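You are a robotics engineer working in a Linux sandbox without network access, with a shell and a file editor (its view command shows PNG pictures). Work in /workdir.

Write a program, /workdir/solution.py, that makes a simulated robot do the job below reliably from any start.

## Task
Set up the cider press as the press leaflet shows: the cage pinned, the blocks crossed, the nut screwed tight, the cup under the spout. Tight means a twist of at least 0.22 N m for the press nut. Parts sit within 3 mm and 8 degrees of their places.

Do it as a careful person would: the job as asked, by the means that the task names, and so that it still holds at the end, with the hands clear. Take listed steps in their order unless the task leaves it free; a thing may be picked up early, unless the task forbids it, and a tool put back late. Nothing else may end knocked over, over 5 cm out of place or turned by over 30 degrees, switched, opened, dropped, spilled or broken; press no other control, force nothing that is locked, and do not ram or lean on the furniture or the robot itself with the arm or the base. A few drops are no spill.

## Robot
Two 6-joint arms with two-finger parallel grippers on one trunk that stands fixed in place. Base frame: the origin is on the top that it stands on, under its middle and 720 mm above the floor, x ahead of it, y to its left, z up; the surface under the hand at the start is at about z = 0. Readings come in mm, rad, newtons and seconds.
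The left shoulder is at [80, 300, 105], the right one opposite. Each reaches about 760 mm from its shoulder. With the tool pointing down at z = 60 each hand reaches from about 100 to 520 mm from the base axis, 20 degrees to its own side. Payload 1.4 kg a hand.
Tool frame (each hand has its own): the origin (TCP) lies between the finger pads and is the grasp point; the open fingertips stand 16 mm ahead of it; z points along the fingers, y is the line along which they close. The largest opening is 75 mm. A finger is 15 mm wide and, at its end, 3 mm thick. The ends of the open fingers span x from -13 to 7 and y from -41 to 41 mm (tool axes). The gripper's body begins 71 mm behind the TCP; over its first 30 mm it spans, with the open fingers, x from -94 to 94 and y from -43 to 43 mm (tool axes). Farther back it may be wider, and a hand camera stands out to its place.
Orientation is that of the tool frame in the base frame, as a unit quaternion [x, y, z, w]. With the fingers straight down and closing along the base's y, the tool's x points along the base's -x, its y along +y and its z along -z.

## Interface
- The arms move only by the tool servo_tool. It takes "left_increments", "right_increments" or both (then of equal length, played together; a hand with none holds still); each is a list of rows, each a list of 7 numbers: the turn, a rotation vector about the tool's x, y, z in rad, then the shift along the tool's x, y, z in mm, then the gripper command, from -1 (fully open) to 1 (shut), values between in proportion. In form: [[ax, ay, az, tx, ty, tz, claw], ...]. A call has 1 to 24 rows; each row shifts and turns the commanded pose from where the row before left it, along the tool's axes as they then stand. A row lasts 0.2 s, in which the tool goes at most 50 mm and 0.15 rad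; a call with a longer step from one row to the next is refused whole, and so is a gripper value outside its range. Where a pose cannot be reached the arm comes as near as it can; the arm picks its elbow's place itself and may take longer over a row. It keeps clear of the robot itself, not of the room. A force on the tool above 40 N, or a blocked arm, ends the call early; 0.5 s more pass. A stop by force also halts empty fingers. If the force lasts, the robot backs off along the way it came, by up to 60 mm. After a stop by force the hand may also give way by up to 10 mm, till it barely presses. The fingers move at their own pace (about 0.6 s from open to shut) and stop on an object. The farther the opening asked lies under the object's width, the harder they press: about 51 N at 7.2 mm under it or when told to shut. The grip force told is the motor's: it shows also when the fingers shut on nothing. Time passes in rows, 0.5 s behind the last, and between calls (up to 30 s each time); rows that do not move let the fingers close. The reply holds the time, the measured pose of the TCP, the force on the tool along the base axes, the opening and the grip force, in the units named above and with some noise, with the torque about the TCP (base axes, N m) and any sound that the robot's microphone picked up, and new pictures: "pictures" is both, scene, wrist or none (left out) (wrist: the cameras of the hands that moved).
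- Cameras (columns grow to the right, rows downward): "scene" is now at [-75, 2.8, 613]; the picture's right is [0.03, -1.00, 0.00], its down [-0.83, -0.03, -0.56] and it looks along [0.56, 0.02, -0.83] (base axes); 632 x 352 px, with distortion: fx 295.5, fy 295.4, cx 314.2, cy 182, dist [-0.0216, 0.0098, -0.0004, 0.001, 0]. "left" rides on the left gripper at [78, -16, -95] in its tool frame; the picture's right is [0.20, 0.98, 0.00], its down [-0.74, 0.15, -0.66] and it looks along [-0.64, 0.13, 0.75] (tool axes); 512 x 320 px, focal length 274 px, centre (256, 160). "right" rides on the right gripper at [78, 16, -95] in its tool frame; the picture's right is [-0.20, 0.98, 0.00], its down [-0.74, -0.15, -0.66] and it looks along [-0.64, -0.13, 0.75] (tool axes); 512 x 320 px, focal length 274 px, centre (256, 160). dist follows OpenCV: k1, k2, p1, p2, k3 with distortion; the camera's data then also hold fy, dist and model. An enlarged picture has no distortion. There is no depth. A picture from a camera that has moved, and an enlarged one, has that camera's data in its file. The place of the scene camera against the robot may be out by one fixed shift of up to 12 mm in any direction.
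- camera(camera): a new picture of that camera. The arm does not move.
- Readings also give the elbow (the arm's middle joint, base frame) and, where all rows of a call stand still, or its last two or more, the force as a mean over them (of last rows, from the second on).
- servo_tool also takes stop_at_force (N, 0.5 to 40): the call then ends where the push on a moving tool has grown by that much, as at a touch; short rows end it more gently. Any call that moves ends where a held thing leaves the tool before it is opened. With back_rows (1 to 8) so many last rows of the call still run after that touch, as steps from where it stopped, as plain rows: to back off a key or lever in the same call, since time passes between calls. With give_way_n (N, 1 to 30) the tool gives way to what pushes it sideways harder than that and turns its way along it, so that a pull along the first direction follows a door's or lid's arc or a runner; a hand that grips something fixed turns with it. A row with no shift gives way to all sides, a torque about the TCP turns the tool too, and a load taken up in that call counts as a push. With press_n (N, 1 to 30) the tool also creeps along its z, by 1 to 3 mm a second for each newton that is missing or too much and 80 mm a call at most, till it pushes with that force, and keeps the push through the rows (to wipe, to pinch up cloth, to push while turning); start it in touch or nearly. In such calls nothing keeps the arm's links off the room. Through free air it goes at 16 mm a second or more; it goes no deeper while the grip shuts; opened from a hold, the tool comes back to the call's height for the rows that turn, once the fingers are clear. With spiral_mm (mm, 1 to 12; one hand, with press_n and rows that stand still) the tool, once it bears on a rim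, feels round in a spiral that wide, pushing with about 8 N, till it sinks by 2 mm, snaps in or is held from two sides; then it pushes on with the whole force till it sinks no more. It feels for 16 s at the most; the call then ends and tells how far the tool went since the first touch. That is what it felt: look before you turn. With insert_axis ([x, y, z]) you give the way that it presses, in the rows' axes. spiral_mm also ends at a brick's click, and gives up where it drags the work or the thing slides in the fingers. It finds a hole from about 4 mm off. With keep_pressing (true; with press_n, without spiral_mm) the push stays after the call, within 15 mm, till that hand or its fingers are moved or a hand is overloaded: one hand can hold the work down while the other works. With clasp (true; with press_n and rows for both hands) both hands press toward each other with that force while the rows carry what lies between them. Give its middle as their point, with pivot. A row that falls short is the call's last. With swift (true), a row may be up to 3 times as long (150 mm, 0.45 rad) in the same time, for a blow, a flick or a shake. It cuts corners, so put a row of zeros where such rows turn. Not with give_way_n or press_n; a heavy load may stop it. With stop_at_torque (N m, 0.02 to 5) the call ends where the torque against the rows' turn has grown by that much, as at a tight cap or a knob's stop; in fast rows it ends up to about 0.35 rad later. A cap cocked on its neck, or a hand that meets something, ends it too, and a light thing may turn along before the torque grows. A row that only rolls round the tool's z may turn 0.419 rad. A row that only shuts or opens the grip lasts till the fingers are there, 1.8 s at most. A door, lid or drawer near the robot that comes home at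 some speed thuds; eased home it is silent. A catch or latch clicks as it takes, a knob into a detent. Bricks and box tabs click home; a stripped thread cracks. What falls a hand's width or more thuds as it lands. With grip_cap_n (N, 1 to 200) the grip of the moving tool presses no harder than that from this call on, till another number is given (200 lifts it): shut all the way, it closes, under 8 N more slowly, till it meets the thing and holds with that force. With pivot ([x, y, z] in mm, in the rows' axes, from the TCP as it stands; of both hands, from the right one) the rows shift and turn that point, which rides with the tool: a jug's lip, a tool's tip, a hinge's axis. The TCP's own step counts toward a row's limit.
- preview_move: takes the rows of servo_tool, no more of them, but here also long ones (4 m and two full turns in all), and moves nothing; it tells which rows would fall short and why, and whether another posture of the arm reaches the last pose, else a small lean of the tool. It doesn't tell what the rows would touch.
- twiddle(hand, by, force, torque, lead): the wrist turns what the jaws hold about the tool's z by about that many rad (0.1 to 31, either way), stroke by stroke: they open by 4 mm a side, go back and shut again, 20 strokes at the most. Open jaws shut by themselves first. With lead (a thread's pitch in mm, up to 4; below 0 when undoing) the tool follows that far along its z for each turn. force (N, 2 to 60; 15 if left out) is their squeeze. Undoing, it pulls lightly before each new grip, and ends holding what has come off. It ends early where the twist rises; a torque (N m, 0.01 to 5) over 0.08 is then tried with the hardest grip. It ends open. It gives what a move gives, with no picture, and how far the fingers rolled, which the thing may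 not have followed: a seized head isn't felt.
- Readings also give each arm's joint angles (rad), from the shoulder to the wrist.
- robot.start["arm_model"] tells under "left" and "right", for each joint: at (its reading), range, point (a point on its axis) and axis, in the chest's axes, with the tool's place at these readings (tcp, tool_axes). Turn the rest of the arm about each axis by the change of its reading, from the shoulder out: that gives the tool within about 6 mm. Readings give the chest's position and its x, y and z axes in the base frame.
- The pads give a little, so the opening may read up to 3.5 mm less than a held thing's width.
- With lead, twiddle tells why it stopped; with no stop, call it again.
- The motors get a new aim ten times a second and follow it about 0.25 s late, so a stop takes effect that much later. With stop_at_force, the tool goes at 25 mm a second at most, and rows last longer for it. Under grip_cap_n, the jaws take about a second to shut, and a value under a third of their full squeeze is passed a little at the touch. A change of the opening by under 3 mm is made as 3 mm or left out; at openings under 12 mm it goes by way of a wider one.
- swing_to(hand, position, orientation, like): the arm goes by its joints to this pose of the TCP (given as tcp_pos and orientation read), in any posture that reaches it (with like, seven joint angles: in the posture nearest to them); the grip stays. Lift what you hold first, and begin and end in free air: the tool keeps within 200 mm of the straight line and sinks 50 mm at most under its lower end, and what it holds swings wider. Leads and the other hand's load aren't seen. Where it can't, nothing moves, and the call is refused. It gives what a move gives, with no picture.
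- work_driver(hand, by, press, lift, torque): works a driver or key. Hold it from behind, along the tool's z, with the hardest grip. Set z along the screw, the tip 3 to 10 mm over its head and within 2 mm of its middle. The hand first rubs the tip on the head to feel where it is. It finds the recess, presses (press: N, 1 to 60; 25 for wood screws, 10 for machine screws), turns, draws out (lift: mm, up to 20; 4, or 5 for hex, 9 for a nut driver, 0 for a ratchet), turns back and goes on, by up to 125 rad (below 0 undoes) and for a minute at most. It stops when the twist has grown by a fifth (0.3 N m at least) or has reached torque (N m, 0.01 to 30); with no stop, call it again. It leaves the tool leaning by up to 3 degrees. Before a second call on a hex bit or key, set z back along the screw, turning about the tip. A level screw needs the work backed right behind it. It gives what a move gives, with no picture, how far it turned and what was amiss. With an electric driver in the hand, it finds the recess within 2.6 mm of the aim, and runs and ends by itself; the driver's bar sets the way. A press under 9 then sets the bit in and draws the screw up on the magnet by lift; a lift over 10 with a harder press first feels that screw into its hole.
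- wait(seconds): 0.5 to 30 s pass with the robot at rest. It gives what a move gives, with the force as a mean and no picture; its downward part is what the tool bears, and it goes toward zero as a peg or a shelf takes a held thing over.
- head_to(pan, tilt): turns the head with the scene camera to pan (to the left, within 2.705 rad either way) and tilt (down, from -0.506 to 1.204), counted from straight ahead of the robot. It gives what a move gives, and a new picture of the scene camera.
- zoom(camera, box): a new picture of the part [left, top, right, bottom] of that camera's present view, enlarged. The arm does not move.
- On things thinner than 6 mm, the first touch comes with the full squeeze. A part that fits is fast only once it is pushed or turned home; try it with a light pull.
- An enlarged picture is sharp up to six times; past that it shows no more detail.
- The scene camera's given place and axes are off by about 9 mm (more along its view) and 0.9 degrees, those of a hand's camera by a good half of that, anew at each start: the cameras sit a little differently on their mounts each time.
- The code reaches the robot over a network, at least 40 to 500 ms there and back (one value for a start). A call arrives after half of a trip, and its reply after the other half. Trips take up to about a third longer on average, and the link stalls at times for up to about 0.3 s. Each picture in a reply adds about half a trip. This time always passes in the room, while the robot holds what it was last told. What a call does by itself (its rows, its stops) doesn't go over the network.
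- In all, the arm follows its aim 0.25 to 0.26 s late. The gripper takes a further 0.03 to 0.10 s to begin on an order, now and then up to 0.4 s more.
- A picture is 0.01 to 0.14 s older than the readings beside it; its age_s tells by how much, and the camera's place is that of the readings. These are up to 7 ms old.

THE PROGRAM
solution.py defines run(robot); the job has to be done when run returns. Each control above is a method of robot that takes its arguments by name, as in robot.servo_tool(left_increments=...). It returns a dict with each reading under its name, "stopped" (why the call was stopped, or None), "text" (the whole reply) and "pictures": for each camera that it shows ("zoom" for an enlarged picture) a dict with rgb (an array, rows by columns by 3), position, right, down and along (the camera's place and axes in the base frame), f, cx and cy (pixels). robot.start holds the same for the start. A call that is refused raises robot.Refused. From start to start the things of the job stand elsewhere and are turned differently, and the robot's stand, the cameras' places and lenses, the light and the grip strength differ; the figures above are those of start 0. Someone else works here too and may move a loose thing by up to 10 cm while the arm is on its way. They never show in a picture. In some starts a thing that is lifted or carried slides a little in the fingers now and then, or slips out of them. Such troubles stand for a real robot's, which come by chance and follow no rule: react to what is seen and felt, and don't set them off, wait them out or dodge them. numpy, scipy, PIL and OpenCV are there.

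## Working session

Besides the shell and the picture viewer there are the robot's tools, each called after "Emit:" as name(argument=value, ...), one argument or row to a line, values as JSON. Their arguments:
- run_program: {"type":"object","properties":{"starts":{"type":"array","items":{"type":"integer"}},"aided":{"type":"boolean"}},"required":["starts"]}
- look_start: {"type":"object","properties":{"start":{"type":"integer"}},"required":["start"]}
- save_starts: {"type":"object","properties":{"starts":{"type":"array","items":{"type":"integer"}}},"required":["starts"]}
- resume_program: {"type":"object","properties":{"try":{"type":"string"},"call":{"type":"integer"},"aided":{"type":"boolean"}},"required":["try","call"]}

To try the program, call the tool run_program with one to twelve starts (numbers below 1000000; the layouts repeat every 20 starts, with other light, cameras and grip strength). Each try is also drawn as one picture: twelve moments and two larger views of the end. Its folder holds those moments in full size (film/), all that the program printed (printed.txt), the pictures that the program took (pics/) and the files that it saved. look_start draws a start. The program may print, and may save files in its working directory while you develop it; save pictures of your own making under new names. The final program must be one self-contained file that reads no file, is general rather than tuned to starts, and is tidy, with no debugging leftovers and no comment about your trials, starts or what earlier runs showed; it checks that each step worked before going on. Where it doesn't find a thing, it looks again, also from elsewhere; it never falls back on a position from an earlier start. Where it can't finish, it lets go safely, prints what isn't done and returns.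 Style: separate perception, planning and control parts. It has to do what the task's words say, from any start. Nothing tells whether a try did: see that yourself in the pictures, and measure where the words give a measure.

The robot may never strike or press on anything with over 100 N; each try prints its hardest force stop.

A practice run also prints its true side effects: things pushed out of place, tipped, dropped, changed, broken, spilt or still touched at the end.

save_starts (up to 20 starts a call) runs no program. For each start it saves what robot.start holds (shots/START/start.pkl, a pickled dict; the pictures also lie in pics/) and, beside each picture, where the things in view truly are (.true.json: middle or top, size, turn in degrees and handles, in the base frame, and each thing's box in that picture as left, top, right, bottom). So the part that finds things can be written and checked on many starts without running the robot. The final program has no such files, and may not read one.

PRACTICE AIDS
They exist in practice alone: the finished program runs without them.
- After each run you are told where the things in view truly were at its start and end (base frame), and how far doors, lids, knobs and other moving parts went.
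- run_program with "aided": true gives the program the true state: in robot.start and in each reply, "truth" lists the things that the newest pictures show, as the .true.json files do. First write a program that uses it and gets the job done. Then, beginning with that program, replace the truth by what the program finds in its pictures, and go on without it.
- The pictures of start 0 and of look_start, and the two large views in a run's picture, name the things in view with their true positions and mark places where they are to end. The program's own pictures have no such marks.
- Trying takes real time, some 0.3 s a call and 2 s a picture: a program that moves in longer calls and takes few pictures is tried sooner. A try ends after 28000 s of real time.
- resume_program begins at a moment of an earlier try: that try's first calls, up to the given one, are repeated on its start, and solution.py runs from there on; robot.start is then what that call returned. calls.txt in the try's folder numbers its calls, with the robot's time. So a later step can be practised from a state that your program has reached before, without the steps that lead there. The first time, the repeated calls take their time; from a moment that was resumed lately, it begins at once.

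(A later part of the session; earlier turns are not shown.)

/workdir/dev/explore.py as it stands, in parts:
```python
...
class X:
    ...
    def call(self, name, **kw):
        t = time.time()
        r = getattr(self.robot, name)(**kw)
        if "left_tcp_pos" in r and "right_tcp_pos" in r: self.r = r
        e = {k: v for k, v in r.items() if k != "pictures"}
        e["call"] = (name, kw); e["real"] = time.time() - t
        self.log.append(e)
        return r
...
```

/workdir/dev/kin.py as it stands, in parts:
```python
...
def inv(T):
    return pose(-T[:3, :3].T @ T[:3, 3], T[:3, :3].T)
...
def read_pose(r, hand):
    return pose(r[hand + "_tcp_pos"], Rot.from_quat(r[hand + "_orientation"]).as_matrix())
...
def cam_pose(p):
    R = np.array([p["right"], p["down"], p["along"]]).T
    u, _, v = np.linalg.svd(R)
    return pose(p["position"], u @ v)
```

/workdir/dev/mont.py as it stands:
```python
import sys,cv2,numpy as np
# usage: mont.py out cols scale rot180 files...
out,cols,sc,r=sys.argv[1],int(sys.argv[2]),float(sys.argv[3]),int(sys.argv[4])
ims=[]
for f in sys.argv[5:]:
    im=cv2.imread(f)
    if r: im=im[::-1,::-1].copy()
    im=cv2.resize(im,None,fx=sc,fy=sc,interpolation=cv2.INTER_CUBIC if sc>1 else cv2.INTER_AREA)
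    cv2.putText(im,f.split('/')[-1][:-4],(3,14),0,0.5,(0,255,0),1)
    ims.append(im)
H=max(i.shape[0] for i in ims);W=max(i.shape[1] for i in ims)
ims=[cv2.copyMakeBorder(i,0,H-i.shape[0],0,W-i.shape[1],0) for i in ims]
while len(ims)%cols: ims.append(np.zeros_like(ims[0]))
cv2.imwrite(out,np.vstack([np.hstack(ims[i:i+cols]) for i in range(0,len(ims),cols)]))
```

View /workdir/tmp/a.png

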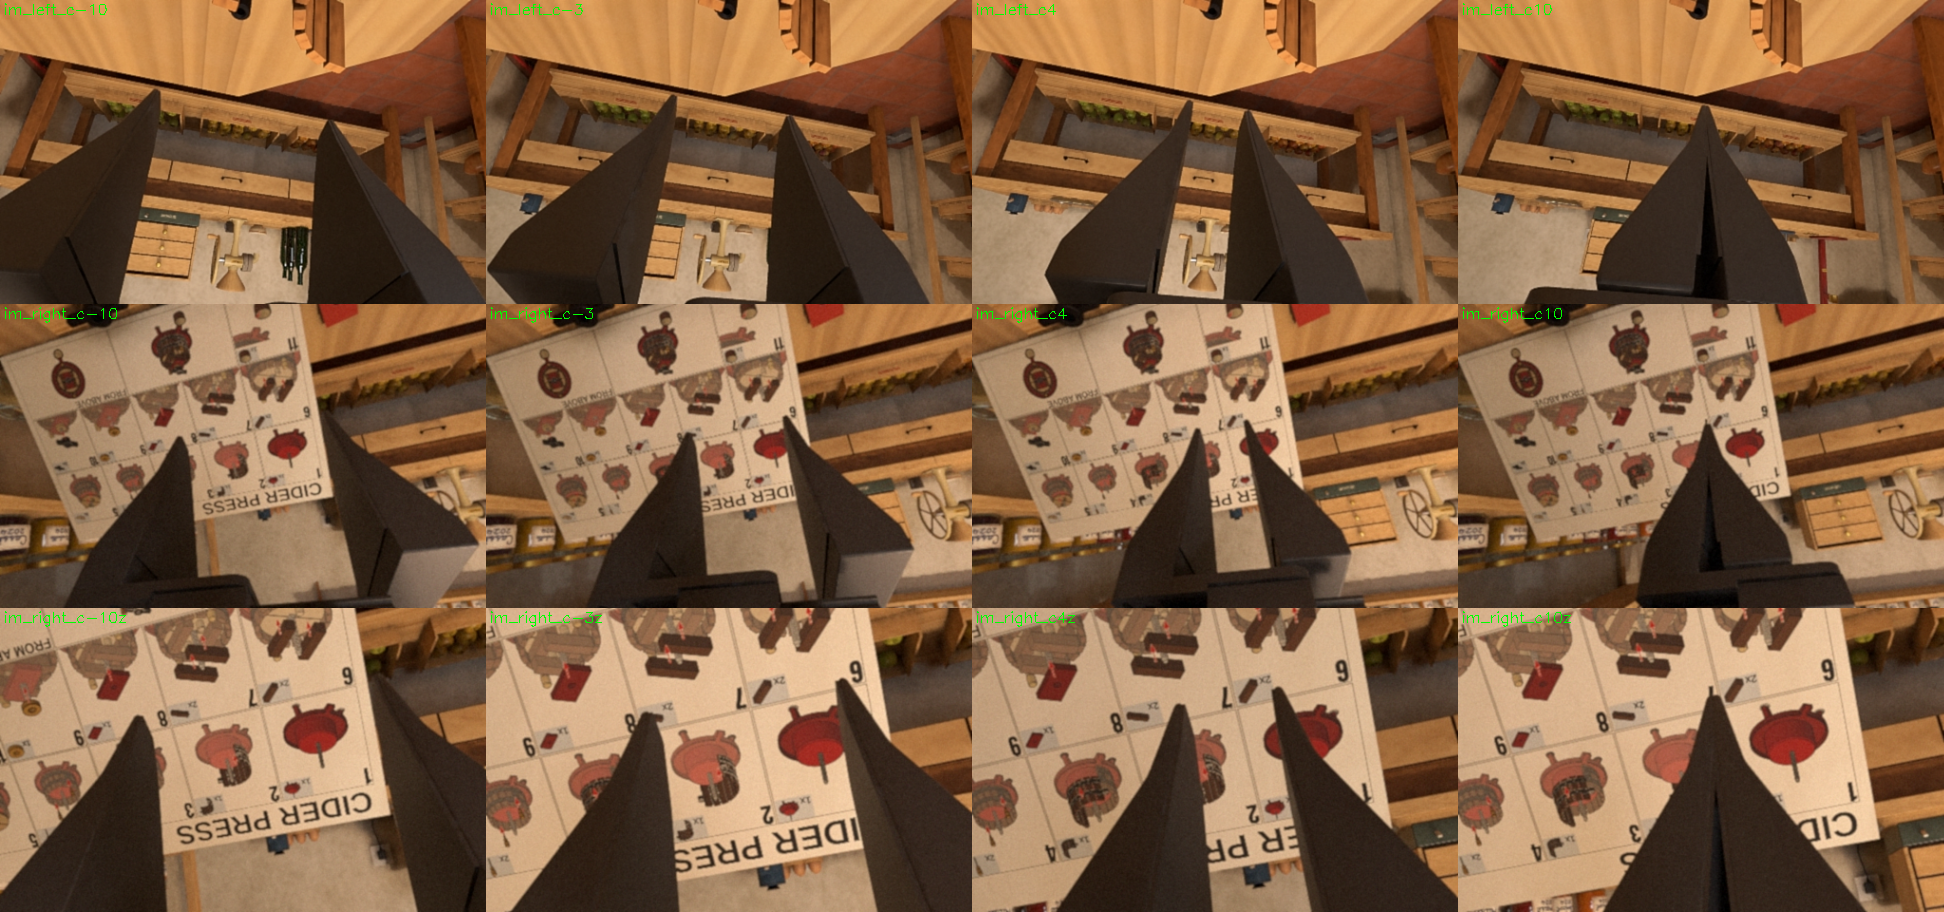

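View /workdir/tmp/b.png

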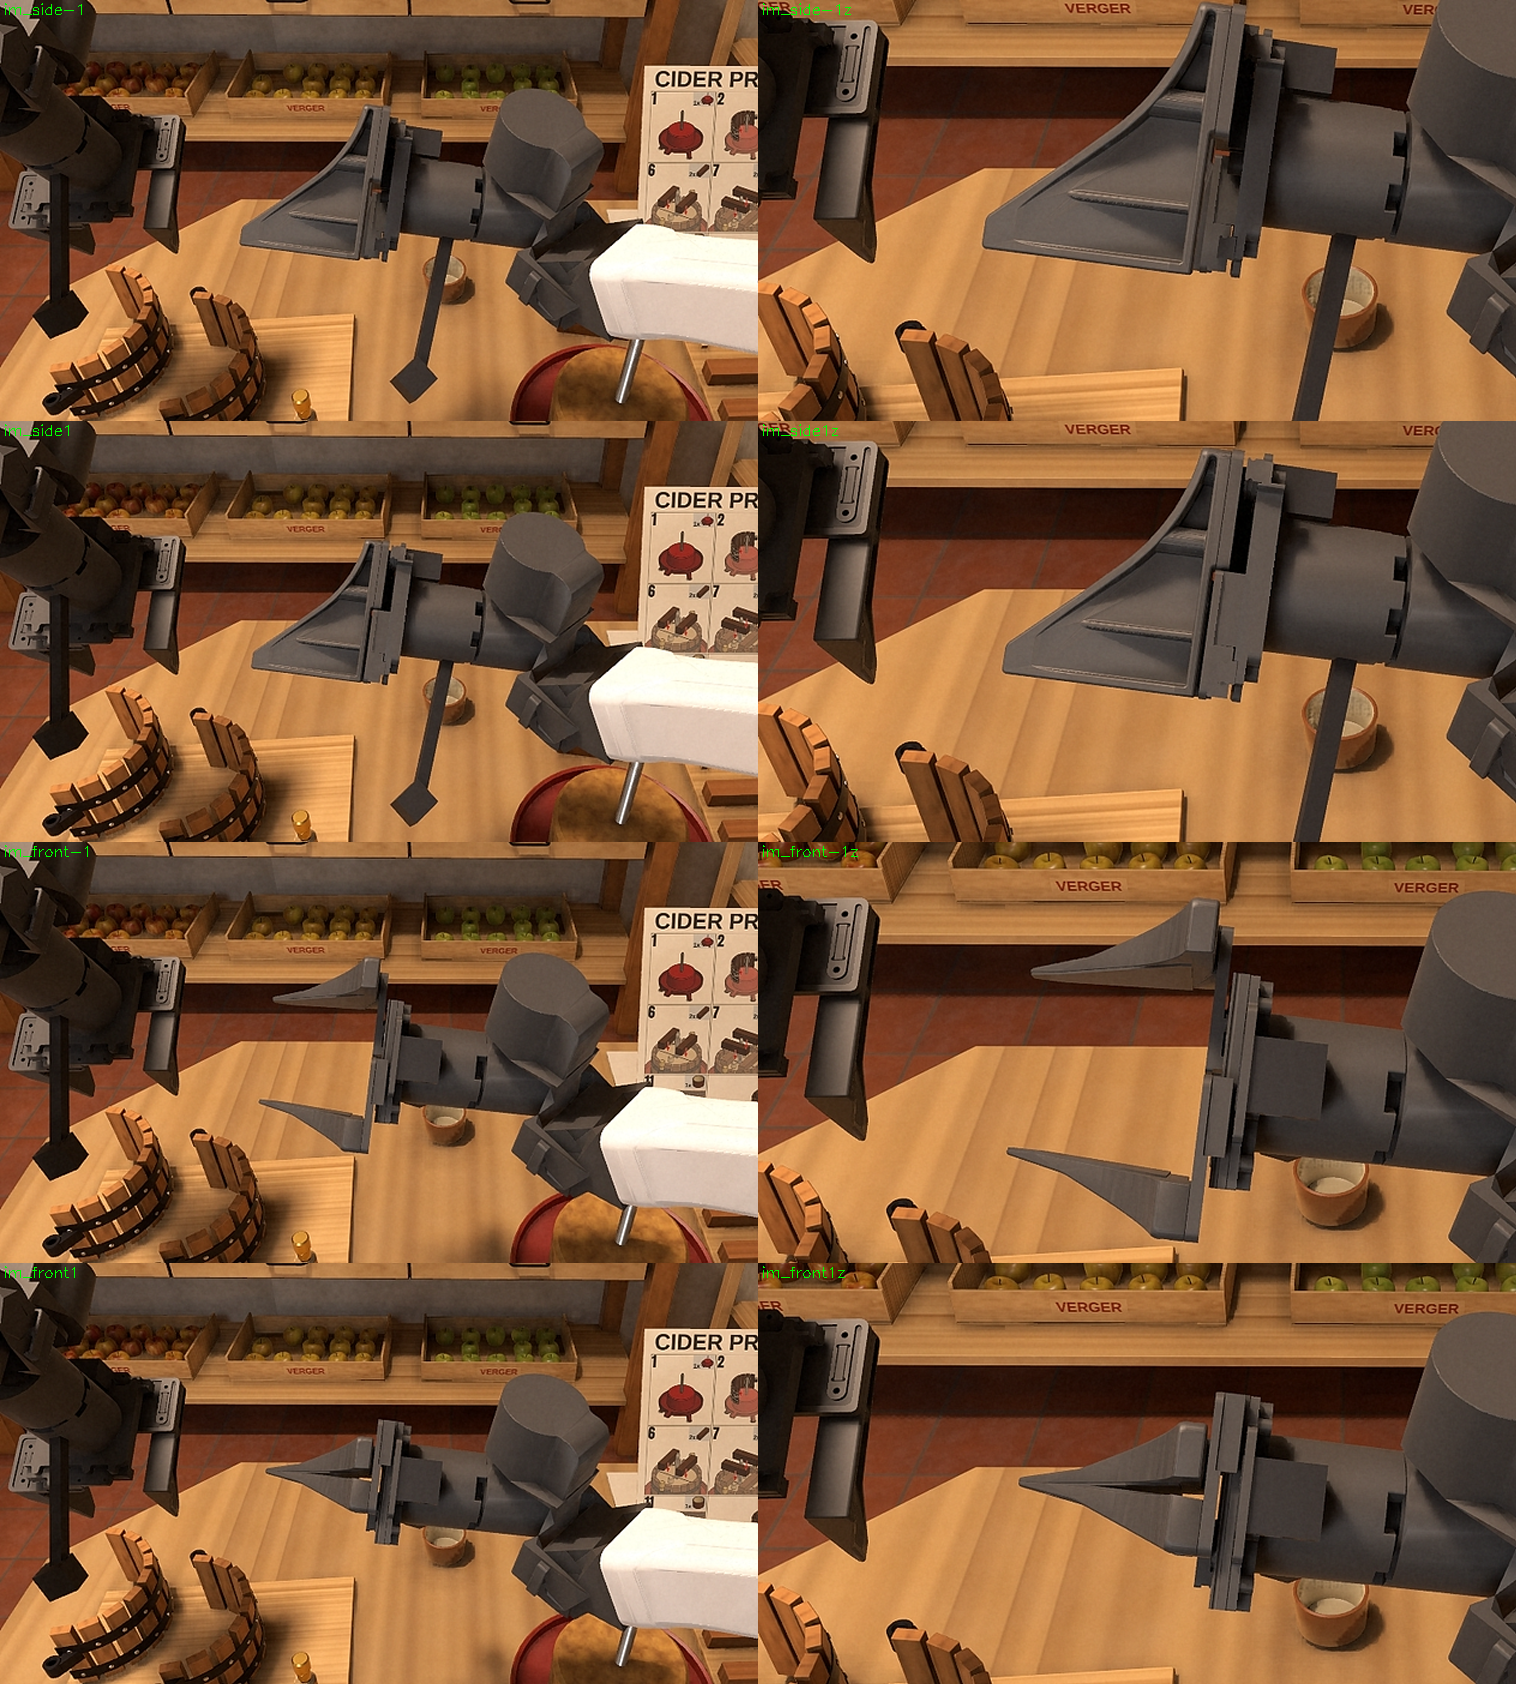

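```bash
cd /workdir
cat > tmp/t.py <<'EOF'
import sys; sys.path.insert(0,'dev')
from kin import *
log=pickle.load(open('runs/006_start2/log.pkl','rb'))
outs=[]
for i,e in enumerate(log):
    if 'right_tcp_pos' in e: last=e
    if e.get('name') in ('side1','front-1'):
        p=e['pic']; T=read_pose(last,'right'); im=cv2.imread(f"runs/006_start2/im_{e['name']}.png")
        C=inv(T)@cam_pose(p); print(e['name'],C[:3,3],last['right_finger_gap'])
        K=np.array([[p['f'],0,p['cx']],[0,p['f'],p['cy']],[0,0,1]])
        s=0.3
        if e['name']=='side1': u=np.array([0,0,-1.]); v=np.array([1.,0,0]); o=np.array([-130,0,40.])
        else: u=np.array([0,0,-1.]); v=np.array([0,-1.,0]); o=np.array([0,120,40.])
        H=K@C[:3,:3].T@np.stack([u*s,v*s,o-C[:3,3]],1)
        out=cv2.warpPerspective(im,H,(900,800),flags=cv2.WARP_INVERSE_MAP|cv2.INTER_CUBIC)
        out=np.clip((out/255.)**0.7*280,0,255).astype('u1')
        for a in range(0,271,10):
            for b in range(0,241,10): cv2.circle(out,(int(a/s),int(b/s)),1,(0,255,0) if a%50!=40 else (255,0,255),-1)
            if a%20==0: cv2.putText(out,str(40-a),(int(a/s)-10,12),0,0.4,(255,255,0))
        for b in range(0,241,20): cv2.putText(out,str(int((o+v*b)@np.abs(v))),(2,int(b/s)+4),0,0.4,(255,255,0))
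        outs.append(out)
cv2.imwrite('tmp/a.png',np.hstack(outs))
EOF
python3 tmp/t.py; cd runs;  python3 ../dev/mont.py ../tmp/b.png 3 1 0 006_start3/im_s_{hi,lo,pins,washer,cup,press}.png; python3 ../dev/mont.py ../tmp/c.png 4 0.95 1 006_start3/im_r*.png
```

```text
side1 [-31.372478   474.4809278  -72.05766288] 0.0
front-1 [-505.35193388   -1.59380011  -67.19957385] 75.1
```

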